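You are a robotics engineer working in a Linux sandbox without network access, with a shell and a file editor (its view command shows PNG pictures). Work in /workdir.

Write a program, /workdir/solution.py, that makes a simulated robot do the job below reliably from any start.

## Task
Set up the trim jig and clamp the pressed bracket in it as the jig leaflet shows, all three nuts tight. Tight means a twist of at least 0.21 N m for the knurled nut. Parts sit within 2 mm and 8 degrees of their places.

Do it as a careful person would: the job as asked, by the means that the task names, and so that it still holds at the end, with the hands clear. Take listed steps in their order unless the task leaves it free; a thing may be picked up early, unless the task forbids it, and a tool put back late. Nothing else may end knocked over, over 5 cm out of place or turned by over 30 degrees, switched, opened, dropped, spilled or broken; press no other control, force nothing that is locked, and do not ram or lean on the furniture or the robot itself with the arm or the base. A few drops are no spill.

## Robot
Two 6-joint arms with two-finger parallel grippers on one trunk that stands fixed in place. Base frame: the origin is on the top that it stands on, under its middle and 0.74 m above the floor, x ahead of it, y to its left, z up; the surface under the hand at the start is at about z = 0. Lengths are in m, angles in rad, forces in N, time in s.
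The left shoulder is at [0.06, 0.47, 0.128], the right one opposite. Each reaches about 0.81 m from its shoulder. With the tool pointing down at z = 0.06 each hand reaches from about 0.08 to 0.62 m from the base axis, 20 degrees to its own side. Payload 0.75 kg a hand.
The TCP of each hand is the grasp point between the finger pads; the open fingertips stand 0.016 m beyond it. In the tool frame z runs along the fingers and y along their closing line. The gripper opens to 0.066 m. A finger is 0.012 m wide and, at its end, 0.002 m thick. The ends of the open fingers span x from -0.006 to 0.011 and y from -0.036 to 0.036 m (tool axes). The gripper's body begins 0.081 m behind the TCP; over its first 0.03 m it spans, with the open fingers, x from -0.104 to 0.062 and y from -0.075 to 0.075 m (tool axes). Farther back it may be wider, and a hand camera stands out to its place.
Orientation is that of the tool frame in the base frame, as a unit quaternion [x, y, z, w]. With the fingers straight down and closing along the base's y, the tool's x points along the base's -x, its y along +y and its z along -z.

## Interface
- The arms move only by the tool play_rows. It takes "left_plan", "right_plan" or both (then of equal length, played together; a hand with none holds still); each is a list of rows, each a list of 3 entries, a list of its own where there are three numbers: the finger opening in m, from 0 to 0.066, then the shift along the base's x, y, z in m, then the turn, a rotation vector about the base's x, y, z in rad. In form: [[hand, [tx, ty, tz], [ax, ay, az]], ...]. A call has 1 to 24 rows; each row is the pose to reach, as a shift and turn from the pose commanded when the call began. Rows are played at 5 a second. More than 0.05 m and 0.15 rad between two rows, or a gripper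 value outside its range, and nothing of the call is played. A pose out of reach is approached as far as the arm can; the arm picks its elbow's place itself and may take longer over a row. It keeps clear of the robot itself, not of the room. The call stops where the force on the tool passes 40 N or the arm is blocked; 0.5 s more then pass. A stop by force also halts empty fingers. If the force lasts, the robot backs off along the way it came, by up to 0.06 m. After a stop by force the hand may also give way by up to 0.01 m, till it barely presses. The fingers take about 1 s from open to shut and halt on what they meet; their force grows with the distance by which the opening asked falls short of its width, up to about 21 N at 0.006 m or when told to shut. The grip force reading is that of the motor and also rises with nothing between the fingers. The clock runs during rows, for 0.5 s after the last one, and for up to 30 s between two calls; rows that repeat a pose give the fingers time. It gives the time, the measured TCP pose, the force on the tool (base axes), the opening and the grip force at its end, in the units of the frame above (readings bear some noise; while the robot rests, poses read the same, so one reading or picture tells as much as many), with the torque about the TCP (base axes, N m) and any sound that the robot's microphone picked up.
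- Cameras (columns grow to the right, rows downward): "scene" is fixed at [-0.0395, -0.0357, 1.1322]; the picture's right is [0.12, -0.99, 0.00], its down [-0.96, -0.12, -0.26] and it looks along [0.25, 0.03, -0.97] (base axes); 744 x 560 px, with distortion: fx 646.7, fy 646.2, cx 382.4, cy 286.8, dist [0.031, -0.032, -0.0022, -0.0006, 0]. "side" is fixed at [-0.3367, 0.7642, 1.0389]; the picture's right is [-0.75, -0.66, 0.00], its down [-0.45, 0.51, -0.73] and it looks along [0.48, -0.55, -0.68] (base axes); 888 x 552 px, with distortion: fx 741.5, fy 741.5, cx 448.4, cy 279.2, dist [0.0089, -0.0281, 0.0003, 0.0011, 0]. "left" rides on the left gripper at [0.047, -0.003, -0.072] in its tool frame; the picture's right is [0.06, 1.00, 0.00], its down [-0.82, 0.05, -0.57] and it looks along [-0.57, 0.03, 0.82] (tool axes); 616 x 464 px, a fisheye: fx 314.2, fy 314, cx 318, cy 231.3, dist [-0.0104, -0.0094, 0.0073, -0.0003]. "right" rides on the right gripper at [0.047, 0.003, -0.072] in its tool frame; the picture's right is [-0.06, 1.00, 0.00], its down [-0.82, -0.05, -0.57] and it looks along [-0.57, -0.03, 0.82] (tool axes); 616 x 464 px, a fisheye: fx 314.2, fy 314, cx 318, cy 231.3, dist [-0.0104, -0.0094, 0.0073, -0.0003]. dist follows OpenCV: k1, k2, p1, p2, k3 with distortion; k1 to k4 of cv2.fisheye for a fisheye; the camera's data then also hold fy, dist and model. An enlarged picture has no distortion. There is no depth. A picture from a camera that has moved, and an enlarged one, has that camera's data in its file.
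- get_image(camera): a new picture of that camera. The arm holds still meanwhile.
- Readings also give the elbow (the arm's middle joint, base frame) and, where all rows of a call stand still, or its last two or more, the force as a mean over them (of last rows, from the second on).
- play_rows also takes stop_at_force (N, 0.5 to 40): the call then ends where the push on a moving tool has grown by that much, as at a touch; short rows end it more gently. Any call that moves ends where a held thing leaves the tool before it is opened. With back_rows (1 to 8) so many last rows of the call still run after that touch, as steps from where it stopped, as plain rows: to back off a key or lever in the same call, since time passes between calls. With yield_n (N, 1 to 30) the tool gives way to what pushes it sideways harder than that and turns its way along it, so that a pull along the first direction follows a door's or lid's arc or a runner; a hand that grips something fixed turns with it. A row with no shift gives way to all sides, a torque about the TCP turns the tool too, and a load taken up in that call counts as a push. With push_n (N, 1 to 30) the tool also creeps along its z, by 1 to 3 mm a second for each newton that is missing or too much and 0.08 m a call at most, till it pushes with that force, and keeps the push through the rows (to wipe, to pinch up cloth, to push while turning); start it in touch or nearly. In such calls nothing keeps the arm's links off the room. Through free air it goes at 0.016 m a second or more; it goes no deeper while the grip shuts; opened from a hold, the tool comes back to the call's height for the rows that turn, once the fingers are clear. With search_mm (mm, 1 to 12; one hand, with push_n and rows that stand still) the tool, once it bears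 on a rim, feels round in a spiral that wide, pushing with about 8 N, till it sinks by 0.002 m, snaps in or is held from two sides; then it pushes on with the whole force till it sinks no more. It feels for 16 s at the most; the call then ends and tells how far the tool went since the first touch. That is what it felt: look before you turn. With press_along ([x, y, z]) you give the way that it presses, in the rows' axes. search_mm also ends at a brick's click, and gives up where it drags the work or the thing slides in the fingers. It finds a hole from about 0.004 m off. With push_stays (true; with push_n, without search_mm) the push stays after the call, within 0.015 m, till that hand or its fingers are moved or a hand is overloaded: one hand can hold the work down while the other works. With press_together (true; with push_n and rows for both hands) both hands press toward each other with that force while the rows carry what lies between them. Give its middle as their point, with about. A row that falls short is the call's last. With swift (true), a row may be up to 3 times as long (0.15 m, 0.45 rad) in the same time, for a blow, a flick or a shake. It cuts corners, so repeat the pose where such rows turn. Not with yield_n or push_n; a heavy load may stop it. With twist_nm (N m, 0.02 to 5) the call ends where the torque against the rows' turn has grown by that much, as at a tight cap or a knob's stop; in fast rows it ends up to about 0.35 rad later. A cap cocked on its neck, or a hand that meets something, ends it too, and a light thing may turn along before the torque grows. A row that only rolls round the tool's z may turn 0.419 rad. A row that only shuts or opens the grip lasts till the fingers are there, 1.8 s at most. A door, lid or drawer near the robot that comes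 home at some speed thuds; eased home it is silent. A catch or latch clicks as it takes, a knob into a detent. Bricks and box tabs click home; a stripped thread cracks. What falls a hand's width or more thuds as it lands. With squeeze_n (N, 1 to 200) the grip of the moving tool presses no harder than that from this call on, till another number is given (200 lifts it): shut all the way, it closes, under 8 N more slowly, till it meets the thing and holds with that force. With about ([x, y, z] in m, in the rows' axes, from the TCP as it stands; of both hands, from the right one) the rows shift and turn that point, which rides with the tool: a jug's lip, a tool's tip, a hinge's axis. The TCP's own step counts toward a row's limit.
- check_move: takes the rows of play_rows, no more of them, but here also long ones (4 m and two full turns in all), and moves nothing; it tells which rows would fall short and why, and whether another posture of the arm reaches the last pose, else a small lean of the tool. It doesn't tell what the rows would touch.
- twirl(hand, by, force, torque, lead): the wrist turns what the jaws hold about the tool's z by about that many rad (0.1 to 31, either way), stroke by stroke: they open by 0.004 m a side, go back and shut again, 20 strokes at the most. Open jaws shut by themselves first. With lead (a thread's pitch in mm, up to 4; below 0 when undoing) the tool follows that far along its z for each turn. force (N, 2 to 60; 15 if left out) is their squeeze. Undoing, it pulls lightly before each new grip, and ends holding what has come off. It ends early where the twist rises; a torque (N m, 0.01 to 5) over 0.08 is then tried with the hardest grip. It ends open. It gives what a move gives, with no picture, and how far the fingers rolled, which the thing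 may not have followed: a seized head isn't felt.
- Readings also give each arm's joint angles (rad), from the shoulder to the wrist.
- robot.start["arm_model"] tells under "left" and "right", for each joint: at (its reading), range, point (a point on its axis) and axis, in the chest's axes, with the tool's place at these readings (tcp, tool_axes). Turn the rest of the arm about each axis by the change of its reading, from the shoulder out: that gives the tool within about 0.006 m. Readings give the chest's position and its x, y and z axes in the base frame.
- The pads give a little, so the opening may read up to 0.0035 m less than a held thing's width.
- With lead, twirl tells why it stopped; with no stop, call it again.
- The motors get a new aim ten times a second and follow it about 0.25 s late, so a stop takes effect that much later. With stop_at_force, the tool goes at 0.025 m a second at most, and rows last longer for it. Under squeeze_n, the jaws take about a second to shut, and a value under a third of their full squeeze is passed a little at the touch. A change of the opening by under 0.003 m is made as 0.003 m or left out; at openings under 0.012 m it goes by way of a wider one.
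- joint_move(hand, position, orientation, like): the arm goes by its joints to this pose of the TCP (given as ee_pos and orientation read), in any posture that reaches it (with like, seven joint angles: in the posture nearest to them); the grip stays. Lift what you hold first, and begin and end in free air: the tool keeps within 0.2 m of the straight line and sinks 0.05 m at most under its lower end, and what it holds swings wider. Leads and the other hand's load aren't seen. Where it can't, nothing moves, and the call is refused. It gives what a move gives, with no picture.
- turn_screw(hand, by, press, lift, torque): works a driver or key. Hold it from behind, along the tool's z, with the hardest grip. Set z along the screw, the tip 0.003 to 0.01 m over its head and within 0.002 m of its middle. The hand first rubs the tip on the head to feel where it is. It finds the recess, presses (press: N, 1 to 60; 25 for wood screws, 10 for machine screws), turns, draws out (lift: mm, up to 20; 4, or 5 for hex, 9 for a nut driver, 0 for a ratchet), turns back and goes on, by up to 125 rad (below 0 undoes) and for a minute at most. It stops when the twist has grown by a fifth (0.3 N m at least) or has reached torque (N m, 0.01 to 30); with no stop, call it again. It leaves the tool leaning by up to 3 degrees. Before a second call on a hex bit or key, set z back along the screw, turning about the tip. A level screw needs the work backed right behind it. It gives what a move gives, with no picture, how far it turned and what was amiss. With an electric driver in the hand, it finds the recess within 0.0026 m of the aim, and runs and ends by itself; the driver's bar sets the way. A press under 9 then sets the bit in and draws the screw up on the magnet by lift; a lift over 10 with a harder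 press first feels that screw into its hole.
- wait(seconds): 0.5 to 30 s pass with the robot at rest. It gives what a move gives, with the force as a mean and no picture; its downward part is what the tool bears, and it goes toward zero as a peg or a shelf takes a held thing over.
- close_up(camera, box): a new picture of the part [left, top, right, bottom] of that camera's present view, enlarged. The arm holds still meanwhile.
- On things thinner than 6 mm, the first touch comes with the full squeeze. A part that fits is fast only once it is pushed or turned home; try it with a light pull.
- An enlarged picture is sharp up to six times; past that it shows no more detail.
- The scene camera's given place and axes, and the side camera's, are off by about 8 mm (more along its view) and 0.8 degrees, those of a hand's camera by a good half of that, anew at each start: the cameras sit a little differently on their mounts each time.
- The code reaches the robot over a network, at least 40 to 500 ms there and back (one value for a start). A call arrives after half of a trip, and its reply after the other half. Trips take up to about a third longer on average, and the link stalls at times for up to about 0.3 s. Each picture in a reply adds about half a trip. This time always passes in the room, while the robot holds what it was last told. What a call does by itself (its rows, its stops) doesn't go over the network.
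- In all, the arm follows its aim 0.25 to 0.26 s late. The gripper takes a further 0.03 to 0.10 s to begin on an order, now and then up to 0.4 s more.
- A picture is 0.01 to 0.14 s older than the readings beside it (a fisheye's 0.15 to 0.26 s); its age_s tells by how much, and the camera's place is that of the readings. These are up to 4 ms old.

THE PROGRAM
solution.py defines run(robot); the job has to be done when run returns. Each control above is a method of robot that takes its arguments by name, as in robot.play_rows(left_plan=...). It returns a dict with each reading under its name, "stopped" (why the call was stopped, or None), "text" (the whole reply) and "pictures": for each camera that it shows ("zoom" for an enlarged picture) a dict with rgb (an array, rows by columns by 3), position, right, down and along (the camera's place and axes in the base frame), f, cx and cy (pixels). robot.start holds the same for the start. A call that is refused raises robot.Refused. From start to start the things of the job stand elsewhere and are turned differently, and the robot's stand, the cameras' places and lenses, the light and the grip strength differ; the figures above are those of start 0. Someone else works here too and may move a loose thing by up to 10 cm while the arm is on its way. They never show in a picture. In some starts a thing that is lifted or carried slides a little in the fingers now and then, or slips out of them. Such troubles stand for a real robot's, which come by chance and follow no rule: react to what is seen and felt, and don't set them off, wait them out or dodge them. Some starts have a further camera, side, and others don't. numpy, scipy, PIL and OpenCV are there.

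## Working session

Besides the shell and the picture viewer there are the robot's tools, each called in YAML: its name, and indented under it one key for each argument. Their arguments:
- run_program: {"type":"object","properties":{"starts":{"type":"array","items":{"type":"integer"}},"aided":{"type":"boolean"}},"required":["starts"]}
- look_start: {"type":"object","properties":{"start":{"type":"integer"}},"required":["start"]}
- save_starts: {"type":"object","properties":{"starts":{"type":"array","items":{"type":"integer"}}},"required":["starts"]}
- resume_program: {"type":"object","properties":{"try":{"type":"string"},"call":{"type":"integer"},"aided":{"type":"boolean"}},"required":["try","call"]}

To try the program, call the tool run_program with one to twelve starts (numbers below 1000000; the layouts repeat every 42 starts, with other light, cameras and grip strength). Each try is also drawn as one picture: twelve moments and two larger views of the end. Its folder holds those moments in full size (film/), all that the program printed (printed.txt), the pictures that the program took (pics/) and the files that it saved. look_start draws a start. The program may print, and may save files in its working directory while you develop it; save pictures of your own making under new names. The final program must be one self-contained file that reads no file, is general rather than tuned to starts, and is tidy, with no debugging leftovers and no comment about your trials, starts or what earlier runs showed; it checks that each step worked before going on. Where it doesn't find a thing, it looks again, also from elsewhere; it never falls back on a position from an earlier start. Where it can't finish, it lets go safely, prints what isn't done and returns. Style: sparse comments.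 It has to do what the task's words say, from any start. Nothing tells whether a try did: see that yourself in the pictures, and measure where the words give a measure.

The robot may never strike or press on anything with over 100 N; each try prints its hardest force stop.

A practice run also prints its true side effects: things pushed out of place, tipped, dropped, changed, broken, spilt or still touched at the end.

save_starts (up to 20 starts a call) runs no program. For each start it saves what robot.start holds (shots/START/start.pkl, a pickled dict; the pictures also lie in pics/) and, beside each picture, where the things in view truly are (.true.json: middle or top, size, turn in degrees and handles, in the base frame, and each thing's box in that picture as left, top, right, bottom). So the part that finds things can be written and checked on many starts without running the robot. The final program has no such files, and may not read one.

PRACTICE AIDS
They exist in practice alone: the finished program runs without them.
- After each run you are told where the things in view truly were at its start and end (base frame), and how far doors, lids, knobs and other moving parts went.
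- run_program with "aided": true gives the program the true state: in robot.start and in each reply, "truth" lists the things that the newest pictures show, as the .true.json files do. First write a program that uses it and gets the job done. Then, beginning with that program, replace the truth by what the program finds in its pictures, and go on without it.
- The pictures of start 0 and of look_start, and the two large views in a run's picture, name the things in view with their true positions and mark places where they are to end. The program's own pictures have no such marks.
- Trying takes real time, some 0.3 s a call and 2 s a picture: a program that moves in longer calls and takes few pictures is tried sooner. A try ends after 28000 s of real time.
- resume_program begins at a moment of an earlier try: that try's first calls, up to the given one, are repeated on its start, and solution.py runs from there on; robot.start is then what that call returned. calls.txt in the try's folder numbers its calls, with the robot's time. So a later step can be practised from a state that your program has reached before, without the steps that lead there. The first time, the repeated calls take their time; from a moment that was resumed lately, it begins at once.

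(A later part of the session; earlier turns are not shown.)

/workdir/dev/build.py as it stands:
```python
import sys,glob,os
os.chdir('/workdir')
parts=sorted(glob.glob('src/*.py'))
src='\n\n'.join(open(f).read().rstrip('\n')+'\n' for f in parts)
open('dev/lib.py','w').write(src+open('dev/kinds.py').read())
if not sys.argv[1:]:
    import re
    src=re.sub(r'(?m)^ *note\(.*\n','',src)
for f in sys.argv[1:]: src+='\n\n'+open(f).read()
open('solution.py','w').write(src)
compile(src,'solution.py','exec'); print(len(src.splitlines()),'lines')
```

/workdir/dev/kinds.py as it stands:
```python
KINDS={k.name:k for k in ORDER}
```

run_program:
  starts: [267,309,351,262]

```text
start 267: the program ran to its end; ended at 560 s after 198 calls; force stops 0; side effects: none; picture: runs/057_start267/film.png
truly, at the start (base frame, m): black rest button middle [0.186, 0.2, 0.016], turned 1.0 degrees; black rest button middle [0.45, 0.36, 0.016], turned 86.0 degrees; black rest button middle [0.464, 0.313, 0.016], turned 12.0 degrees; brass locating pin middle [0.171, -0.082, 0.023], turned 115.0 degrees; brass locating pin middle [0.318, 0.351, 0.023], turned 16.0 degrees; red guide post middle [0.466, 0.059, 0.036], turned -97.0 degrees; red guide post middle [0.51, 0.317, 0.036], turned -83.0 degrees; blue heel post middle [0.136, 0.217, 0.02], turned 64.0 degrees; blue heel post middle [0.384, 0.114, 0.011], turned 102.0 degrees; blue heel post middle [0.504, 0.244, 0.02], turned -173.0 degrees; pressed seat bracket middle [0.426, -0.487, 0.015], turned 1.0 degrees; clamp strap middle [0.418, -0.238, 0.02], turned -77.0 degrees; thick washer middle [0.338, -0.256, 0.017], turned -77.0 degrees; clamp strap middle [0.428, -0.283, 0.02], turned -77.0 degrees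; thick washer middle [0.348, -0.301, 0.017], turned -77.0 degrees; clamp strap middle [0.438, -0.328, 0.02], turned -77.0 degrees
truly, at the end (base frame, m): black rest button middle [0.186, 0.2, 0.016], turned 1.0 degrees; black rest button middle [0.45, 0.36, 0.016], turned 86.0 degrees; black rest button middle [0.464, 0.313, 0.016], turned 12.0 degrees; brass locating pin middle [0.171, -0.082, 0.023], turned 115.0 degrees; brass locating pin middle [0.318, 0.351, 0.023], turned 16.0 degrees; red guide post middle [0.466, 0.059, 0.036], turned -97.0 degrees; red guide post middle [0.51, 0.317, 0.036], turned -83.0 degrees; blue heel post middle [0.239, -0.146, 0.026], turned -1.0 degrees; blue heel post middle [0.431, -0.05, 0.026], turned 55.0 degrees; blue heel post middle [0.239, 0.046, 0.026], turned -8.0 degrees; pressed seat bracket middle [0.426, -0.487, 0.015], turned 1.0 degrees; clamp strap middle [0.418, -0.238, 0.02], turned -77.0 degrees; thick washer middle [0.338, -0.256, 0.017], turned -77.0 degrees; clamp strap middle [0.428, -0.283, 0.02], turned -77.0 degrees; thick washer middle [0.348, -0.301, 0.017], turned -77.0 degrees; clamp strap middle [0.438, -0.328, 0.02], turned -77.0 degrees
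Not done: 3 x rest button to be seated, 2 x locating pin to be seated, 2 x guide post to be seated, 1 x bracket to be seated, 3 x strap to be seated, 3 x washer to be seated, 3 x nut to be seated, 3 x nut to be tightened.

start 309: the program ran to its end; ended at 565 s after 197 calls; force stops 0; side effects: none; picture: runs/057_start309/film.png
truly, at the start (base frame, m): black rest button middle [0.186, 0.2, 0.016], turned 1.0 degrees; black rest button middle [0.45, 0.36, 0.016], turned 86.0 degrees; black rest button middle [0.464, 0.313, 0.016], turned 12.0 degrees; brass locating pin middle [0.171, -0.082, 0.023], turned 115.0 degrees; brass locating pin middle [0.318, 0.351, 0.023], turned 16.0 degrees; red guide post middle [0.466, 0.059, 0.036], turned -97.0 degrees; red guide post middle [0.51, 0.317, 0.036], turned -83.0 degrees; blue heel post middle [0.136, 0.217, 0.02], turned 64.0 degrees; blue heel post middle [0.384, 0.114, 0.011], turned 102.0 degrees; blue heel post middle [0.504, 0.244, 0.02], turned -173.0 degrees; pressed seat bracket middle [0.426, -0.487, 0.015], turned 1.0 degrees; clamp strap middle [0.418, -0.238, 0.02], turned -77.0 degrees; thick washer middle [0.338, -0.256, 0.017], turned -77.0 degrees; clamp strap middle [0.428, -0.283, 0.02], turned -77.0 degrees; thick washer middle [0.348, -0.301, 0.017], turned -77.0 degrees; clamp strap middle [0.438, -0.328, 0.02], turned -77.0 degrees
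truly, at the end (base frame, m): black rest button middle [0.186, 0.2, 0.016], turned 1.0 degrees; black rest button middle [0.45, 0.36, 0.016], turned 86.0 degrees; black rest button middle [0.464, 0.313, 0.016], turned 12.0 degrees; brass locating pin middle [0.171, -0.082, 0.023], turned 115.0 degrees; brass locating pin middle [0.318, 0.351, 0.023], turned 16.0 degrees; red guide post middle [0.466, 0.059, 0.036], turned -97.0 degrees; red guide post middle [0.51, 0.317, 0.036], turned -83.0 degrees; blue heel post middle [0.239, -0.146, 0.026], turned 2.0 degrees; blue heel post middle [0.431, -0.05, 0.026], turned 53.0 degrees; blue heel post middle [0.239, 0.046, 0.026], turned -8.0 degrees; pressed seat bracket middle [0.426, -0.487, 0.015], turned 1.0 degrees; clamp strap middle [0.418, -0.238, 0.02], turned -77.0 degrees; thick washer middle [0.338, -0.256, 0.017], turned -77.0 degrees; clamp strap middle [0.428, -0.283, 0.02], turned -77.0 degrees; thick washer middle [0.348, -0.301, 0.017], turned -77.0 degrees; clamp strap middle [0.438, -0.328, 0.02], turned -77.0 degrees
Not done: 3 x rest button to be seated, 2 x locating pin to be seated, 2 x guide post to be seated, 1 x bracket to be seated, 3 x strap to be seated, 3 x washer to be seated, 3 x nut to be seated, 3 x nut to be tightened.

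start 351: the program ran to its end; ended at 389 s after 183 calls; force stops 0; side effects: none; picture: runs/057_start351/film.png
truly, at the start (base frame, m): black rest button middle [0.186, 0.2, 0.016], turned 1.0 degrees; black rest button middle [0.45, 0.36, 0.016], turned 86.0 degrees; black rest button middle [0.463, 0.313, 0.016], turned 12.0 degrees; brass locating pin middle [0.171, -0.082, 0.023], turned 115.0 degrees; brass locating pin middle [0.318, 0.351, 0.023], turned 16.0 degrees; red guide post middle [0.466, 0.059, 0.036], turned -97.0 degrees; red guide post middle [0.509, 0.317, 0.036], turned -83.0 degrees; blue heel post middle [0.136, 0.217, 0.02], turned 64.0 degrees; blue heel post middle [0.384, 0.114, 0.011], turned 102.0 degrees; blue heel post middle [0.504, 0.244, 0.02], turned -173.0 degrees; pressed seat bracket middle [0.426, -0.487, 0.015], turned 1.0 degrees; clamp strap middle [0.418, -0.238, 0.02], turned -77.0 degrees; thick washer middle [0.338, -0.256, 0.017], turned -77.0 degrees; clamp strap middle [0.428, -0.283, 0.02], turned -77.0 degrees; thick washer middle [0.348, -0.301, 0.017], turned -77.0 degrees; clamp strap middle [0.438, -0.327, 0.02], turned -77.0 degrees
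truly, at the end (base frame, m): black rest button middle [0.186, 0.2, 0.016], turned 1.0 degrees; black rest button middle [0.45, 0.36, 0.016], turned 86.0 degrees; black rest button middle [0.463, 0.313, 0.016], turned 12.0 degrees; brass locating pin middle [0.171, -0.082, 0.023], turned 115.0 degrees; brass locating pin middle [0.318, 0.351, 0.023], turned 16.0 degrees; red guide post middle [0.466, 0.059, 0.036], turned -97.0 degrees; red guide post middle [0.509, 0.317, 0.036], turned -83.0 degrees; blue heel post middle [0.239, -0.146, 0.026], turned 0.0 degrees; blue heel post middle [0.431, -0.049, 0.026], turned 56.0 degrees; blue heel post middle [0.239, 0.046, 0.026], turned -172.0 degrees; pressed seat bracket middle [0.426, -0.487, 0.015], turned 1.0 degrees; clamp strap middle [0.418, -0.238, 0.02], turned -77.0 degrees; thick washer middle [0.338, -0.256, 0.017], turned -77.0 degrees; clamp strap middle [0.428, -0.283, 0.02], turned -77.0 degrees; thick washer middle [0.348, -0.301, 0.017], turned -77.0 degrees; clamp strap middle [0.438, -0.327, 0.02], turned -77.0 degrees
Not done: 3 x rest button to be seated, 2 x locating pin to be seated, 2 x guide post to be seated, 1 x bracket to be seated, 3 x strap to be seated, 3 x washer to be seated, 3 x nut to be seated, 3 x nut to be tightened.

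start 262: the program ran to its end; ended at 303 s after 141 calls; force stops 0; side effects: none; picture: runs/057_start262/film.png
truly, at the start (base frame, m): black rest button middle [0.207, 0.381, 0.016], turned 56.0 degrees; black rest button middle [0.029, 0.271, 0.016], turned -38.0 degrees; black rest button middle [0.132, 0.043, 0.011], turned 90.0 degrees; brass locating pin middle [0.479, 0.276, 0.023], turned -137.0 degrees; brass locating pin middle [0.088, 0.343, 0.023], turned -25.0 degrees; red guide post middle [0.146, 0.275, 0.036], turned -117.0 degrees; red guide post middle [0.071, 0.145, 0.036], turned 46.0 degrees; blue heel post middle [0.374, 0.115, 0.018], turned 151.0 degrees; blue heel post middle [0.377, 0.378, 0.02], turned -11.0 degrees; blue heel post middle [0.444, 0.054, 0.011], turned 88.0 degrees; pressed seat bracket middle [0.356, -0.502, 0.015], turned 15.0 degrees; clamp strap middle [0.294, -0.259, 0.02], turned -85.0 degrees; thick washer middle [0.212, -0.266, 0.017], turned -85.0 degrees; clamp strap middle [0.297, -0.305, 0.02], turned -85.0 degrees; thick washer middle [0.216, -0.312, 0.017], turned -85.0 degrees; clamp strap middle [0.301, -0.351, 0.02], turned -85.0 degrees
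truly, at the end (base frame, m): black rest button middle [0.207, 0.381, 0.016], turned 56.0 degrees; black rest button middle [0.029, 0.271, 0.016], turned -38.0 degrees; black rest button middle [0.132, 0.043, 0.011], turned 90.0 degrees; brass locating pin middle [0.479, 0.276, 0.023], turned -137.0 degrees; brass locating pin middle [0.088, 0.343, 0.023], turned -25.0 degrees; red guide post middle [0.146, 0.275, 0.036], turned -117.0 degrees; red guide post middle [0.071, 0.145, 0.036], turned 46.0 degrees; blue heel post middle [0.189, -0.146, 0.026], turned -12.0 degrees; blue heel post middle [0.189, 0.046, 0.026], turned -11.0 degrees; blue heel post middle [0.381, -0.05, 0.026], turned 11.0 degrees; pressed seat bracket middle [0.356, -0.502, 0.015], turned 15.0 degrees; clamp strap middle [0.294, -0.259, 0.02], turned -85.0 degrees; thick washer middle [0.212, -0.266, 0.017], turned -85.0 degrees; clamp strap middle [0.297, -0.305, 0.02], turned -85.0 degrees; thick washer middle [0.216, -0.312, 0.017], turned -85.0 degrees; clamp strap middle [0.301, -0.351, 0.02], turned -85.0 degrees
Not done: 3 x rest button to be seated, 2 x locating pin to be seated, 2 x guide post to be seated, 1 x bracket to be seated, 3 x strap to be seated, 3 x washer to be seated, 3 x nut to be seated, 3 x nut to be tightened.
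```

```bash
cd /workdir; grep -n "TROUBLE\|shoved" runs/057_start*/log.txt | head -50; ls runs | tail -15
```

```text
runs/057_start267/log.txt:37:115 TROUBLE the heel post is not where it should be 
runs/057_start267/log.txt:41:132 shoved [-0.3  -1.35 -2.92  5.27  1.13  2.82] [59.  0.  0.] 0.0
runs/057_start267/log.txt:43:132 TROUBLE the heel post is not where it should be 
runs/057_start267/log.txt:47:149 shoved [-0.73  0.2  -1.12  2.21 -3.47  3.71] [39.  0.  0.] 0.0
runs/057_start267/log.txt:49:149 TROUBLE the heel post is not where it should be 
runs/057_start309/log.txt:38:118 TROUBLE the heel post is not where it should be 
runs/057_start309/log.txt:42:135 shoved [-0.39  0.2   2.36 -0.4  -2.07 -0.06] [59.  0.  0.] 0.0
runs/057_start309/log.txt:44:135 TROUBLE the heel post is not where it should be 
runs/057_start309/log.txt:48:152 shoved [-0.57  0.84  1.22  1.09 -4.46  4.88] [39.  0.  0.] 0.0
runs/057_start309/log.txt:50:152 TROUBLE the heel post is not where it should be 
runs/057_start351/log.txt:37:121 shoved [-0.73  0.76 -0.69  5.01  4.65 -1.44] [59.  0.  0.] 0.0
runs/057_start351/log.txt:39:121 TROUBLE the heel post is not where it should be 
runs/057_start351/log.txt:43:139 shoved [-0.22  0.49 -1.11  4.93  2.26  0.57] [39.  0.  0.] 0.0
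runs/057_start351/log.txt:45:139 TROUBLE the heel post is not where it should be 
055_start234
055_start237
055_start246
056_start260
056_start261
056_start262
056_start263
056_start264
056_start265
056_start266
056_start267
057_start262
057_start267
057_start309
057_start351
```

```bash
cd /workdir; sed -n 25,70p runs/057_start267/log.txt | cut -c1-200; cat dev/stress7.py; grep -n "def similar" -A25 src/*.py | head -60; grep -n "def dislodge" -A40 src/*.py | head -70
```

```text
99 relocate 0.79 [-0.43 -0.07  0.34] 0.19
99 -- heel post l(136,215,37 t28 o37) l(238,-147,43 t28 o37)
102 relocate 0.57 [ 0.91  0.89 -0.66] 0.05
104 landed [ 0.71  0.11 -1.34  4.25 -2.71 -4.16] None
105 gripped [ 0.   -0.09 -0.87  2.47  0.97 -3.6 ] 20.5
108 held 0.74 [-0.25  0.36  0.25] [ 0.    0.43 -0.  ]
108 fixture 0.57 [ 0.71 -0.29  0.28]
110 settled [-0.37 -0.34  0.91 -5.58  9.97 -2.27] 0.0 0.0
111 entered [  0.58  -1.93  11.12 -25.7    4.02  -0.48]
112 pushed [  0.09  -0.38  -0.39  -2.08 -10.26  -2.17]
115 relocate 0.64 [ 1.34 -0.64  0.21] 0.3
115 PRINT Recovering: the heel post is not where it should be.
115 TROUBLE the heel post is not where it should be 
115 TEXT 
125 find heel post 1.19 [385.1  111.    11.08] 90.0
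127 relocate 0.62 [-0.4   0.91 -0.05] 0.56
132 shoved [-0.3  -1.35 -2.92  5.27  1.13  2.82] [59.  0.  0.] 0.0
132 PRINT Recovering: the heel post is not where it should be.
132 TROUBLE the heel post is not where it should be 
132 TEXT 
144 find heel post 1.28 [447.52 111.95  11.07] 90.0
146 relocate 0.62 [0.32 0.8  0.07] 0.43
149 shoved [-0.73  0.2  -1.12  2.21 -3.47  3.71] [39.  0.  0.] 0.0
149 PRINT Recovering: the heel post is not where it should be.
149 TROUBLE the heel post is not where it should be 
149 TEXT 
161 find heel post 1.26 [490.8  117.34  11.  ] 90.0
161 -- heel post l(487,115,21 t1 o37) l(164,86,22 t0 o37)
164 relocate 0.62 [-0.19 -0.69  0.49] 0.38
166 landed [ 0.07  2.4  -2.25  1.15  5.78  0.72] None
169 gripped [-2.03 -0.33 -0.19  2.35 -2.8   0.97] 20.5
172 held 0.67 [-0.19  0.39  0.24] [-0.    0.16 -0.17]
174 pushed [-0.3  -1.01  0.65 -2.06  3.74  3.43]
177 relocate 0.68 [ 0.11  1.3  -0.59] 0.2
177 -- heel post l(150,102,16 t40 o37) l(426,-53,42 t50 o37)
180 relocate 0.65 [-0.89  0.35 -1.67] 0.03
182 landed [ 0.79 -1.66 -1.73  1.78 -4.27  1.71] None
184 gripped [-0.44 -0.73  0.05  5.02  0.88  5.26] 20.5
188 held 0.71 [0.45 0.3  0.66] [-0.05  0.04  0.06]
188 fixture 0.49 [0.01 0.16 0.77]
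192 settled [-0.34  0.21 -0.53  0.02 -3.49 -7.43] 0.0 0.0
193 entered [ -0.85  -0.84   8.97 -13.65 -11.57  -2.6 ]
194 pushed [-1.16 -0.67 -0.14  1.64  4.81  1.4 ]
197 relocate 0.79 [1.   0.48 0.45] 0.21
198 PRINT Not done: 3 x rest button to be seated, 2 x locating pin to be seated, 2 x guide post to be seated, 1 x bracket to be seated, 3 x strap to be seated, 3 x washer to be seated, 3 x nut to be s
198 END 164.81
_Job2=Job
class Job(_Job2):
    """heels only (practice only)"""
    def do(s):
        s.take_stock(); save_state('w0.pkl',(s.arms,s.world))
        s.install(HEELS)
src/50_plan.py:28:def similar(tools, T):
src/50_plan.py-29-    return (np.abs(tools - T).max((-2, -1)) < 0.3) & (np.linalg.norm(tools[..., :3, 3] - T[:3, 3], axis=-1) < 0.012)
src/50_plan.py-30-
src/50_plan.py-31-
src/50_plan.py-32-def reach_costs(arm, T, mass):
src/50_plan.py-33-    """The cost of working at tool poses T, as far as the arm alone goes."""
src/50_plan.py-34-    margin = np.minimum(arm.ik(T)[1], arm.ik(shifted(T, LIFT * way_in(T)))[1] + 0.03)
src/50_plan.py-35-    tilt = np.arccos(np.clip(-T[..., 2, 2], -1, 1))
src/50_plan.py-36-    burden = 50 * mass ** 2 * ramp(np.linalg.norm(T[..., :2, 3] - arm.base[:2], axis=-1), 0.52, 0.6)
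src/50_plan.py-37-    cost = 0.3 * tilt ** 2 + 0.5 * ramp(margin, 0.25, 0) ** 2 + np.abs(T[..., 2, 1]) + burden
src/50_plan.py-38-    return np.where((margin > 0) & (tilt < 1.15) & (np.abs(T[..., 2, 1]) < 0.6), cost, np.inf)
src/50_plan.py-39-
src/50_plan.py-40-
src/50_plan.py-41-def room_costs(world, arm, T, width, *without):
src/50_plan.py-42-    """The cost of the narrowness at tool poses T and above them, and the best opening for each."""
src/50_plan.py-43-    poses = shifted(T[:, None], np.array([0, 0.3, 1])[:, None] * LIFT * way_in(T)[:, None])
src/50_plan.py-44-    q = arm.ik(poses)[0].reshape(-1, 6)
src/50_plan.py-45-    costs, openings = np.full(len(T), np.inf), np.zeros(len(T))
src/50_plan.py-46-    shut = world.room(arm, q[::3], width, *without)
src/50_plan.py-47-    for gape, extra in zip(GAPES, (0, 0.25)):
src/50_plan.py-48-        if costs.min() > extra + 0.1:
src/50_plan.py-49-            opening = min(width + gape, OPEN)
src/50_plan.py-50-            room = np.minimum(shut, world.room(arm, q, opening, *without).reshape(len(T), -1).min(1))
src/50_plan.py-51-            cost = np.where(room > 0.6 * MM, extra + 0.8 * ramp(room, 0.009, 0) ** 2 + ramp(room, 0.003, 0), np.inf)
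src/50_plan.py-52-            openings[cost < costs], costs = opening, np.minimum(cost, costs)
src/50_plan.py-53-    return costs, openings
src/80_job.py:121:    def dislodge(self, part):
src/80_job.py-122-        """Shoves a part that cannot be taken as it lies, if there is a way to. It then has to be found anew."""
src/80_job.py-123-        shove = plan_shove(self.world, self.arms, part)
src/80_job.py-124-        if shove:
src/80_job.py-125-            self.shove(part, *shove)
src/80_job.py-126-            raise Lost(part, part.middle)
src/80_job.py-127-
src/80_job.py-128-    def make_way(self, part, goals):
src/80_job.py-129-        """Moves aside a loose neighbour that keeps a part from its goals. Returns whether there was one."""
src/80_job.py-130-        world = self.world
src/80_job.py-131-        spots = np.array([part.middle] + [goal.T[:3, 3] for goal in goals])
src/80_job.py-132-        distances = {other: np.linalg.norm(spots - other.middle, axis=1).min() for other in world.loose() if other is not part}
src/80_job.py-133-        near = sorted((other for other in distances if distances[other] < 0.12 + part.kind.shape.radius), key=distances.get)
src/80_job.py-134-
src/80_job.py-135-        def works_without(others):
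src/80_job.py-136-            cleared = world.without(*others)
src/80_job.py-137-            return others and plan(cleared, self.arms, part, goals, stopovers(cleared, part))[1]
src/80_job.py-138-
src/80_job.py-139-        if not works_without(near):
src/80_job.py-140-            return False
src/80_job.py-141-        for other in near[::-1]:
src/80_job.py-142-            fewer = [neighbour for neighbour in near if neighbour is not other]
src/80_job.py-143-            near = fewer if works_without(fewer) else near
src/80_job.py-144-        return any(map(self.move_aside, near))
src/80_job.py-145-
src/80_job.py-146-    def step(self, kind):
src/80_job.py-147-        """Does the next thing for this kind of part. Returns False where there is none."""
src/80_job.py-148-        world = self.world
src/80_job.py-149-        nuts = [part for part in world.parts if part.kind is NUTS and part.seat is not None and kind is NUTS]
src/80_job.py-150-        slack = [nut for nut in nuts if not nut.snug]
src/80_job.py-151-        doubtful = [nut for nut in nuts if max(nut.twists, default=0) < SURELY_TIGHT and len(nut.twists) < 5]
src/80_job.py-152-        if slack:
src/80_job.py-153-            self.screw(slack[0])
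src/80_job.py-154-        elif world.loose(kind):
src/80_job.py-155-            self.advance(kind)
src/80_job.py-156-        elif world.missing(kind):
src/80_job.py-157-            self.search(kind)
src/80_job.py-158-            return bool(world.loose(kind))
src/80_job.py-159-        elif doubtful:
src/80_job.py-160-            self.tighten(doubtful[0])
src/80_job.py-161-        else:
```

```bash
cd /workdir; python3 dev/build.py; python3 dev/unused.py; wc solution.py; diff keep/solution_056.py solution.py
```

```text
2325 lines
def run
local level_poses score 1288
local level_poses score 1294
arg edges eye
local __init__ M 1435
local __init__ M 1441
long []
  2325  15168 116006 solution.py
1582a1583,1586
> def similar(tools, T):
>     return (np.abs(tools - T).max((-2, -1)) < 0.3) & (np.linalg.norm(tools[..., :3, 3] - T[:3, 3], axis=-1) < 0.012)
> 
> 
1721,1723c1725
<         alike = np.abs(tools - T).max((-2, -1)) < 0.3
<         alike &= np.linalg.norm(tools[..., :3, 3] - T[:3, 3], axis=-1) < 0.012
<         costs[:, arms.index(arm) * len(holds):][:, :len(holds)] += 0.7 * alike
---
>         costs[:, arms.index(arm) * len(holds):][:, :len(holds)] += 0.7 * similar(tools, T)
2196a2199,2202
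>             unlike = [(arm, T) for arm, T in self.shunned if not similar(transfers[0][0].tool, T)]
>             if len(self.shunned) - len(unlike) >= 2:
>                 self.shunned = unlike
>                 self.dislodge(part)
2203,2206c2209
<             shove = plan_shove(world, self.arms, part)
<             if shove:
<                 self.shove(part, *shove)
<                 raise Lost(part, part.middle)
---
>             self.dislodge(part)
2208a2212,2218
>     def dislodge(self, part):
>         """Shoves a part that cannot be taken as it lies, if there is a way to. It then has to be found anew."""
>         shove = plan_shove(self.world, self.arms, part)
>         if shove:
>             self.shove(part, *shove)
>             raise Lost(part, part.middle)
> 
2251c2261
<                 if mishaps == 15 or not self.step(kind):
---
>                 if mishaps == 20 or not self.step(kind):
```

```bash
cd /workdir; cp solution.py keep/solution_058.py; rm -rf keep/src_058; cp -r src keep/src_058; grep -n "open(\|pickle\|note(\|save_state" solution.py | head; free -m
```

```text
               total        used        free      shared  buff/cache   available
Mem:            3984         389        3448          13         406        3595
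Swap:              0           0           0
```

run_program:
  starts: [268,269,270,271,272,273,274,275]

```text
start 268: the program ran to its end; ended at 1184 s after 528 calls; force stops 0; side effects: none; picture: runs/058_start268/film.png
truly, at the start (base frame, m): black rest button middle [0.126, 0.219, 0.016], turned 22.0 degrees; black rest button middle [0.356, 0.353, 0.016], turned -14.0 degrees; black rest button middle [0.164, 0.265, 0.016], turned -76.0 degrees; brass locating pin middle [0.48, 0.137, 0.023], turned -51.0 degrees; brass locating pin middle [0.205, 0.057, 0.023], turned -29.0 degrees; red guide post middle [0.558, 0.282, 0.036], turned -39.0 degrees; red guide post middle [0.374, 0.305, 0.036], turned -168.0 degrees; blue heel post middle [0.163, -0.084, 0.02], turned 87.0 degrees; blue heel post middle [0.498, -0.029, 0.011], turned -95.0 degrees; blue heel post middle [0.089, 0.042, 0.02], turned -47.0 degrees; pressed seat bracket middle [0.282, -0.521, 0.015], turned -6.0 degrees; clamp strap middle [0.392, -0.253, 0.02], turned -91.0 degrees; thick washer middle [0.31, -0.252, 0.017], turned -91.0 degrees; clamp strap middle [0.391, -0.299, 0.02], turned -91.0 degrees; thick washer middle [0.309, -0.298, 0.017], turned -91.0 degrees; clamp strap middle [0.391, -0.345, 0.02], turned -91.0 degrees
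truly, at the end (base frame, m): black rest button middle [0.367, -0.05, 0.022], turned 21.0 degrees; black rest button middle [0.577, 0.563, 0.011], turned -121.0 degrees; black rest button middle [0.303, 0.046, 0.022], turned 103.0 degrees; brass locating pin middle [0.48, 0.137, 0.023], turned -51.0 degrees; brass locating pin middle [0.205, 0.057, 0.023], turned -29.0 degrees; red guide post middle [0.558, 0.282, 0.036], turned -39.0 degrees; red guide post middle [0.031, 0.758, 0.011], turned -54.0 degrees; blue heel post middle [0.163, -0.084, 0.02], turned 87.0 degrees; blue heel post middle [0.498, -0.029, 0.011], turned -95.0 degrees; blue heel post middle [0.089, 0.042, 0.02], turned -47.0 degrees; pressed seat bracket middle [0.282, -0.521, 0.015], turned -6.0 degrees; clamp strap middle [0.392, -0.253, 0.02], turned -91.0 degrees; thick washer middle [0.31, -0.252, 0.017], turned -91.0 degrees; clamp strap middle [0.391, -0.299, 0.02], turned -91.0 degrees; thick washer middle [0.309, -0.298, 0.017], turned -91.0 degrees; clamp strap middle [0.391, -0.345, 0.02], turned -91.0 degrees
Setting the rest button down: the left arm was stopped: stopped in row 6 (left hand): the held thing left the tool; the commanded pose is now the measured one.
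Recovering: the rest button is not where it should be.
Stopping: not every rest button could be put in its place.
Not done: 1 x rest button to be seated, 2 x locating pin to be seated, 3 x heel post to be seated, 2 x guide post to be seated, 1 x bracket to be seated, 3 x strap to be seated, 3 x washer to be seated, 3 x nut to be seated, 3 x nut to be tightened.

start 269: the program ran to its end; ended at 1328 s after 636 calls; force stops 0; side effects: none; picture: runs/058_start269/film.png
truly, at the start (base frame, m): black rest button middle [0.164, 0.3, 0.016], turned 67.0 degrees; black rest button middle [0.144, 0.188, 0.016], turned 106.0 degrees; black rest button middle [0.467, 0.057, 0.016], turned -142.0 degrees; brass locating pin middle [0.377, 0.353, 0.023], turned 167.0 degrees; brass locating pin middle [0.326, 0.326, 0.023], turned -58.0 degrees; red guide post middle [0.504, 0.196, 0.036], turned -10.0 degrees; red guide post middle [0.633, 0.275, 0.036], turned 82.0 degrees; blue heel post middle [0.148, 0.132, 0.02], turned 132.0 degrees; blue heel post middle [0.513, 0.257, 0.02], turned 113.0 degrees; blue heel post middle [0.077, 0.069, 0.02], turned -145.0 degrees; pressed seat bracket middle [0.365, -0.438, 0.015], turned 0.0 degrees; clamp strap middle [0.392, -0.25, 0.02], turned -84.0 degrees; thick washer middle [0.31, -0.258, 0.017], turned -84.0 degrees; clamp strap middle [0.396, -0.296, 0.02], turned -84.0 degrees; thick washer middle [0.315, -0.304, 0.017], turned -84.0 degrees; clamp strap middle [0.401, -0.341, 0.02], turned -84.0 degrees
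truly, at the end (base frame, m): black rest button middle [0.303, 0.046, 0.022], turned -114.0 degrees; black rest button middle [0.367, -0.05, 0.022], turned 74.0 degrees; black rest button middle [0.303, -0.146, 0.022], turned -7.0 degrees; brass locating pin middle [0.367, -0.146, 0.029], turned 90.0 degrees; brass locating pin middle [0.367, 0.046, 0.029], turned 34.0 degrees; red guide post middle [0.335, 0.078, 0.042], turned -130.0 degrees; red guide post middle [0.335, -0.178, 0.042], turned 21.0 degrees; blue heel post middle [0.239, 0.046, 0.026], turned 132.0 degrees; blue heel post middle [0.239, -0.146, 0.026], turned -145.0 degrees; blue heel post middle [0.431, -0.05, 0.026], turned 144.0 degrees; pressed seat bracket middle [0.334, -0.051, 0.052], turned -90.0 degrees; clamp strap middle [0.269, -0.146, 0.045], turned -90.0 degrees; thick washer middle [0.271, -0.146, 0.052], turned 30.0 degrees; clamp strap middle [0.401, -0.05, 0.045], turned 90.0 degrees; thick washer middle [0.271, 0.047, 0.052], turned 15.0 degrees; clamp strap middle [0.269, 0.046, 0.045], turned -90.0 degrees
Recovering: the heel post is not where it should be.
Recovering: the heel post is not where it should be.
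The bracket is clamped and all three nuts are tight.

start 270: the program ran to its end; ended at 1248 s after 673 calls; force stops 0; side effects: none; picture: runs/058_start270/film.png
truly, at the start (base frame, m): black rest button middle [0.31, 0.313, 0.016], turned -124.0 degrees; black rest button middle [0.469, -0.029, 0.016], turned 119.0 degrees; black rest button middle [0.438, 0.32, 0.016], turned -62.0 degrees; brass locating pin middle [0.613, 0.229, 0.023], turned -153.0 degrees; brass locating pin middle [0.221, 0.381, 0.023], turned -41.0 degrees; red guide post middle [0.37, 0.334, 0.036], turned -116.0 degrees; red guide post middle [0.48, 0.026, 0.036], turned 156.0 degrees; blue heel post middle [0.168, 0.105, 0.02], turned -91.0 degrees; blue heel post middle [0.107, 0.177, 0.02], turned -50.0 degrees; blue heel post middle [0.177, 0.201, 0.02], turned 63.0 degrees; pressed seat bracket middle [0.349, -0.434, 0.015], turned -3.0 degrees; clamp strap middle [0.416, -0.256, 0.02], turned -90.0 degrees; thick washer middle [0.334, -0.255, 0.017], turned -90.0 degrees; clamp strap middle [0.416, -0.302, 0.02], turned -90.0 degrees; thick washer middle [0.334, -0.301, 0.017], turned -90.0 degrees; clamp strap middle [0.415, -0.348, 0.02], turned -90.0 degrees
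truly, at the end (base frame, m): black rest button middle [0.303, 0.046, 0.022], turned 176.0 degrees; black rest button middle [0.303, -0.146, 0.022], turned -107.0 degrees; black rest button middle [0.367, -0.05, 0.022], turned -92.0 degrees; brass locating pin middle [0.367, -0.146, 0.029], turned -155.0 degrees; brass locating pin middle [0.367, 0.046, 0.029], turned 51.0 degrees; red guide post middle [0.335, 0.078, 0.042], turned -116.0 degrees; red guide post middle [0.335, -0.178, 0.042], turned 125.0 degrees; blue heel post middle [0.239, 0.046, 0.026], turned -92.0 degrees; blue heel post middle [0.239, -0.146, 0.026], turned 73.0 degrees; blue heel post middle [0.431, -0.05, 0.026], turned 61.0 degrees; pressed seat bracket middle [0.334, -0.051, 0.052], turned -90.0 degrees; clamp strap middle [0.27, -0.146, 0.045], turned -90.0 degrees; thick washer middle [0.271, -0.146, 0.052], turned 7.0 degrees; clamp strap middle [0.269, 0.045, 0.045], turned -90.0 degrees; thick washer middle [0.399, -0.05, 0.052], turned 82.0 degrees; clamp strap middle [0.401, -0.051, 0.045], turned 90.0 degrees
Setting the locating pin down: a pose is out of reach.
Setting the locating pin down: a pose is out of reach.
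Setting the locating pin down: a pose is out of reach.
The bracket is clamped and all three nuts are tight.

start 271: the program ran to its end; ended at 1176 s after 599 calls; force stops 0; side effects: none; picture: runs/058_start271/film.png
truly, at the start (base frame, m): black rest button middle [0.142, 0.113, 0.016], turned -61.0 degrees; black rest button middle [0.424, 0.065, 0.016], turned -38.0 degrees; black rest button middle [0.192, 0.183, 0.016], turned -91.0 degrees; brass locating pin middle [0.428, 0.28, 0.011], turned -180.0 degrees; brass locating pin middle [0.303, -0.1, 0.029], turned -11.0 degrees; red guide post middle [0.323, 0.27, 0.036], turned 64.0 degrees; red guide post middle [0.153, 0.226, 0.036], turned 72.0 degrees; blue heel post middle [0.54, 0.184, 0.02], turned -42.0 degrees; blue heel post middle [0.371, 0.277, 0.02], turned 122.0 degrees; blue heel post middle [0.188, 0.054, 0.02], turned 159.0 degrees; pressed seat bracket middle [0.337, -0.571, 0.015], turned 173.0 degrees; clamp strap middle [0.386, -0.33, 0.02], turned -84.0 degrees; thick washer middle [0.304, -0.339, 0.017], turned -84.0 degrees; clamp strap middle [0.391, -0.376, 0.02], turned -84.0 degrees; thick washer middle [0.309, -0.384, 0.017], turned -84.0 degrees; clamp strap middle [0.395, -0.422, 0.02], turned -84.0 degrees
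truly, at the end (base frame, m): black rest button middle [0.303, -0.004, 0.022], turned 120.0 degrees; black rest button middle [0.303, -0.196, 0.022], turned 8.0 degrees; black rest button middle [0.367, -0.1, 0.022], turned 178.0 degrees; brass locating pin middle [0.367, -0.004, 0.029], turned -57.0 degrees; brass locating pin middle [0.367, -0.196, 0.029], turned -176.0 degrees; red guide post middle [0.335, 0.028, 0.042], turned 64.0 degrees; red guide post middle [0.335, -0.228, 0.042], turned 59.0 degrees; blue heel post middle [0.431, -0.1, 0.026], turned -87.0 degrees; blue heel post middle [0.239, -0.196, 0.026], turned -137.0 degrees; blue heel post middle [0.239, -0.004, 0.026], turned -20.0 degrees; pressed seat bracket middle [0.335, -0.1, 0.052], turned -90.0 degrees; clamp strap middle [0.401, -0.1, 0.045], turned 89.0 degrees; thick washer middle [0.399, -0.1, 0.052], turned 82.0 degrees; clamp strap middle [0.269, -0.196, 0.045], turned -90.0 degrees; thick washer middle [0.271, -0.196, 0.052], turned -98.0 degrees; clamp strap middle [0.269, -0.004, 0.045], turned -90.0 degrees
The bracket is clamped and all three nuts are tight.

start 272: the program ran to its end; ended at 1247 s after 627 calls; force stops 0; side effects: none; picture: runs/058_start272/film.png
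truly, at the start (base frame, m): black rest button middle [0.497, 0.341, 0.016], turned -80.0 degrees; black rest button middle [0.177, -0.054, 0.016], turned 151.0 degrees; black rest button middle [0.165, 0.242, 0.016], turned -67.0 degrees; brass locating pin middle [0.444, 0.346, 0.023], turned -90.0 degrees; brass locating pin middle [0.078, 0.053, 0.023], turned -23.0 degrees; red guide post middle [0.181, 0.13, 0.036], turned 148.0 degrees; red guide post middle [0.362, 0.392, 0.036], turned 126.0 degrees; blue heel post middle [0.182, 0.297, 0.02], turned -85.0 degrees; blue heel post middle [0.482, 0.09, 0.02], turned -67.0 degrees; blue heel post middle [0.528, 0.242, 0.02], turned -74.0 degrees; pressed seat bracket middle [0.418, -0.482, 0.015], turned 27.0 degrees; clamp strap middle [0.433, -0.263, 0.02], turned -90.0 degrees; thick washer middle [0.351, -0.262, 0.017], turned -90.0 degrees; clamp strap middle [0.433, -0.309, 0.02], turned -90.0 degrees; thick washer middle [0.351, -0.308, 0.017], turned -90.0 degrees; clamp strap middle [0.432, -0.355, 0.02], turned -91.0 degrees
truly, at the end (base frame, m): black rest button middle [0.367, -0.05, 0.022], turned -110.0 degrees; black rest button middle [0.303, -0.146, 0.022], turned 165.0 degrees; black rest button middle [0.303, 0.046, 0.022], turned 113.0 degrees; brass locating pin middle [0.367, 0.046, 0.029], turned 0.0 degrees; brass locating pin middle [0.367, -0.146, 0.029], turned 141.0 degrees; red guide post middle [0.335, -0.178, 0.042], turned 74.0 degrees; red guide post middle [0.335, 0.078, 0.042], turned 125.0 degrees; blue heel post middle [0.239, -0.146, 0.026], turned -166.0 degrees; blue heel post middle [0.431, -0.05, 0.026], turned -126.0 degrees; blue heel post middle [0.239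, 0.046, 0.026], turned 1.0 degrees; pressed seat bracket middle [0.335, -0.051, 0.052], turned -90.0 degrees; clamp strap middle [0.27, -0.146, 0.045], turned -90.0 degrees; thick washer middle [0.271, 0.046, 0.052], turned 172.0 degrees; clamp strap middle [0.269, 0.045, 0.045], turned -90.0 degrees; thick washer middle [0.271, -0.146, 0.052], turned -105.0 degrees; clamp strap middle [0.401, -0.051, 0.045], turned 90.0 degrees
The bracket is clamped and all three nuts are tight.

start 273: the program ran to its end; ended at 1208 s after 651 calls; force stops 0; side effects: none; picture: runs/058_start273/film.png
truly, at the start (base frame, m): black rest button middle [0.62, 0.197, 0.016], turned -6.0 degrees; black rest button middle [0.384, 0.314, 0.016], turned 127.0 degrees; black rest button middle [0.377, 0.265, 0.016], turned -178.0 degrees; brass locating pin middle [0.174, -0.03, 0.011], turned 89.0 degrees; brass locating pin middle [0.139, 0.042, 0.023], turned -132.0 degrees; red guide post middle [0.523, 0.169, 0.036], turned 100.0 degrees; red guide post middle [0.148, 0.12, 0.036], turned -115.0 degrees; blue heel post middle [0.206, 0.035, 0.02], turned 160.0 degrees; blue heel post middle [0.315, 0.068, 0.02], turned -50.0 degrees; blue heel post middle [0.268, 0.288, 0.02], turned -42.0 degrees; pressed seat bracket middle [0.364, -0.558, 0.015], turned -87.0 degrees; clamp strap middle [0.363, -0.308, 0.02], turned -94.0 degrees; thick washer middle [0.281, -0.303, 0.017], turned -94.0 degrees; clamp strap middle [0.36, -0.354, 0.02], turned -94.0 degrees; thick washer middle [0.278, -0.348, 0.017], turned -94.0 degrees; clamp strap middle [0.357, -0.4, 0.02], turned -94.0 degrees
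truly, at the end (base frame, m): black rest button middle [0.367, -0.1, 0.022], turned 24.0 degrees; black rest button middle [0.303, -0.196, 0.022], turned -48.0 degrees; black rest button middle [0.303, -0.004, 0.022], turned -43.0 degrees; brass locating pin middle [0.367, -0.004, 0.029], turned -101.0 degrees; brass locating pin middle [0.367, -0.196, 0.029], turned 123.0 degrees; red guide post middle [0.335, -0.228, 0.042], turned 86.0 degrees; red guide post middle [0.335, 0.028, 0.042], turned -86.0 degrees; blue heel post middle [0.431, -0.1, 0.026], turned 161.0 degrees; blue heel post middle [0.239, -0.196, 0.026], turned 39.0 degrees; blue heel post middle [0.239, -0.004, 0.026], turned 138.0 degrees; pressed seat bracket middle [0.334, -0.1, 0.052], turned -90.0 degrees; clamp strap middle [0.27, -0.196, 0.045], turned -90.0 degrees; thick washer middle [0.399, -0.1, 0.052], turned 68.0 degrees; clamp strap middle [0.401, -0.1, 0.045], turned 90.0 degrees; thick washer middle [0.271, -0.004, 0.052], turned -135.0 degrees; clamp strap middle [0.269, -0.004, 0.045], turned -90.0 degrees
Recovering: the rest button is not where it should be.
Recovering: the right arm was stopped: out of reach.
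The bracket is clamped and all three nuts are tight.

start 274: the program ran to its end; ended at 1282 s after 664 calls; force stops 0; side effects: none; picture: runs/058_start274/film.png
truly, at the start (base frame, m): black rest button middle [0.31, 0.31, 0.016], turned 49.0 degrees; black rest button middle [0.05, 0.192, 0.016], turned 107.0 degrees; black rest button middle [0.2, 0.066, 0.015], turned 153.0 degrees; brass locating pin middle [0.532, 0.185, 0.023], turned 143.0 degrees; brass locating pin middle [0.44, 0.29, 0.023], turned 105.0 degrees; red guide post middle [0.434, -0.097, 0.036], turned -24.0 degrees; red guide post middle [0.383, 0.065, 0.036], turned -111.0 degrees; blue heel post middle [0.194, 0.327, 0.011], turned -158.0 degrees; blue heel post middle [0.441, 0.186, 0.02], turned 111.0 degrees; blue heel post middle [0.222, 0.266, 0.011], turned -21.0 degrees; pressed seat bracket middle [0.358, -0.539, 0.015], turned 0.0 degrees; clamp strap middle [0.349, -0.291, 0.02], turned -88.0 degrees; thick washer middle [0.267, -0.293, 0.017], turned -88.0 degrees; clamp strap middle [0.35, -0.337, 0.02], turned -88.0 degrees; thick washer middle [0.268, -0.339, 0.017], turned -88.0 degrees; clamp strap middle [0.351, -0.383, 0.02], turned -89.0 degrees
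truly, at the end (base frame, m): black rest button middle [0.253, -0.196, 0.022], turned 94.0 degrees; black rest button middle [0.253, -0.004, 0.022], turned 91.0 degrees; black rest button middle [0.317, -0.1, 0.022], turned -139.0 degrees; brass locating pin middle [0.317, -0.196, 0.029], turned 128.0 degrees; brass locating pin middle [0.317, -0.004, 0.029], turned -171.0 degrees; red guide post middle [0.285, -0.228, 0.042], turned 141.0 degrees; red guide post middle [0.285, 0.028, 0.042], turned -170.0 degrees; blue heel post middle [0.381, -0.1, 0.026], turned 42.0 degrees; blue heel post middle [0.189, -0.004, 0.026], turned -84.0 degrees; blue heel post middle [0.189, -0.196, 0.026], turned 146.0 degrees; pressed seat bracket middle [0.285, -0.099, 0.052], turned -90.0 degrees; clamp strap middle [0.22, -0.196, 0.045], turned -91.0 degrees; thick washer middle [0.221, -0.196, 0.052], turned -101.0 degrees; clamp strap middle [0.351, -0.099, 0.045], turned 90.0 degrees; thick washer middle [0.221, -0.004, 0.052], turned 141.0 degrees; clamp strap middle [0.219, -0.004, 0.045], turned -90.0 degrees
The bracket is clamped and all three nuts are tight.

start 275: the program ran to its end; ended at 1156 s after 626 calls; force stops 0; side effects: none; picture: runs/058_start275/film.png
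truly, at the start (base frame, m): black rest button middle [0.108, 0.259, 0.016], turned -131.0 degrees; black rest button middle [0.262, 0.114, 0.016], turned 122.0 degrees; black rest button middle [0.505, 0.206, 0.016], turned -49.0 degrees; brass locating pin middle [0.173, 0.085, 0.011], turned -92.0 degrees; brass locating pin middle [0.371, 0.112, 0.021], turned -9.0 degrees; red guide post middle [0.46, 0.328, 0.036], turned 177.0 degrees; red guide post middle [0.483, 0.054, 0.036], turned -79.0 degrees; blue heel post middle [0.406, 0.365, 0.02], turned 125.0 degrees; blue heel post middle [0.329, 0.383, 0.02], turned 111.0 degrees; blue heel post middle [0.571, 0.254, 0.02], turned -113.0 degrees; pressed seat bracket middle [0.35, -0.497, 0.015], turned -168.0 degrees; clamp strap middle [0.43, -0.274, 0.02], turned -83.0 degrees; thick washer middle [0.348, -0.284, 0.017], turned -83.0 degrees; clamp strap middle [0.435, -0.32, 0.02], turned -83.0 degrees; thick washer middle [0.354, -0.33, 0.017], turned -83.0 degrees; clamp strap middle [0.441, -0.365, 0.02], turned -83.0 degrees
truly, at the end (base frame, m): black rest button middle [0.303, 0.046, 0.022], turned -131.0 degrees; black rest button middle [0.303, -0.146, 0.022], turned -133.0 degrees; black rest button middle [0.367, -0.05, 0.022], turned -69.0 degrees; brass locating pin middle [0.367, -0.146, 0.029], turned 130.0 degrees; brass locating pin middle [0.367, 0.046, 0.029], turned 123.0 degrees; red guide post middle [0.335, 0.078, 0.042], turned 177.0 degrees; red guide post middle [0.335, -0.178, 0.042], turned -19.0 degrees; blue heel post middle [0.239, -0.146, 0.026], turned 39.0 degrees; blue heel post middle [0.239, 0.046, 0.026], turned 110.0 degrees; blue heel post middle [0.431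, -0.05, 0.026], turned -54.0 degrees; pressed seat bracket middle [0.335, -0.051, 0.052], turned -90.0 degrees; clamp strap middle [0.268, -0.146, 0.045], turned -90.0 degrees; thick washer middle [0.271, -0.146, 0.052], turned 22.0 degrees; clamp strap middle [0.269, 0.046, 0.045], turned -90.0 degrees; thick washer middle [0.399, -0.049, 0.052], turned -55.0 degrees; clamp strap middle [0.401, -0.05, 0.045], turned 90.0 degrees
The bracket is clamped and all three nuts are tight.
```

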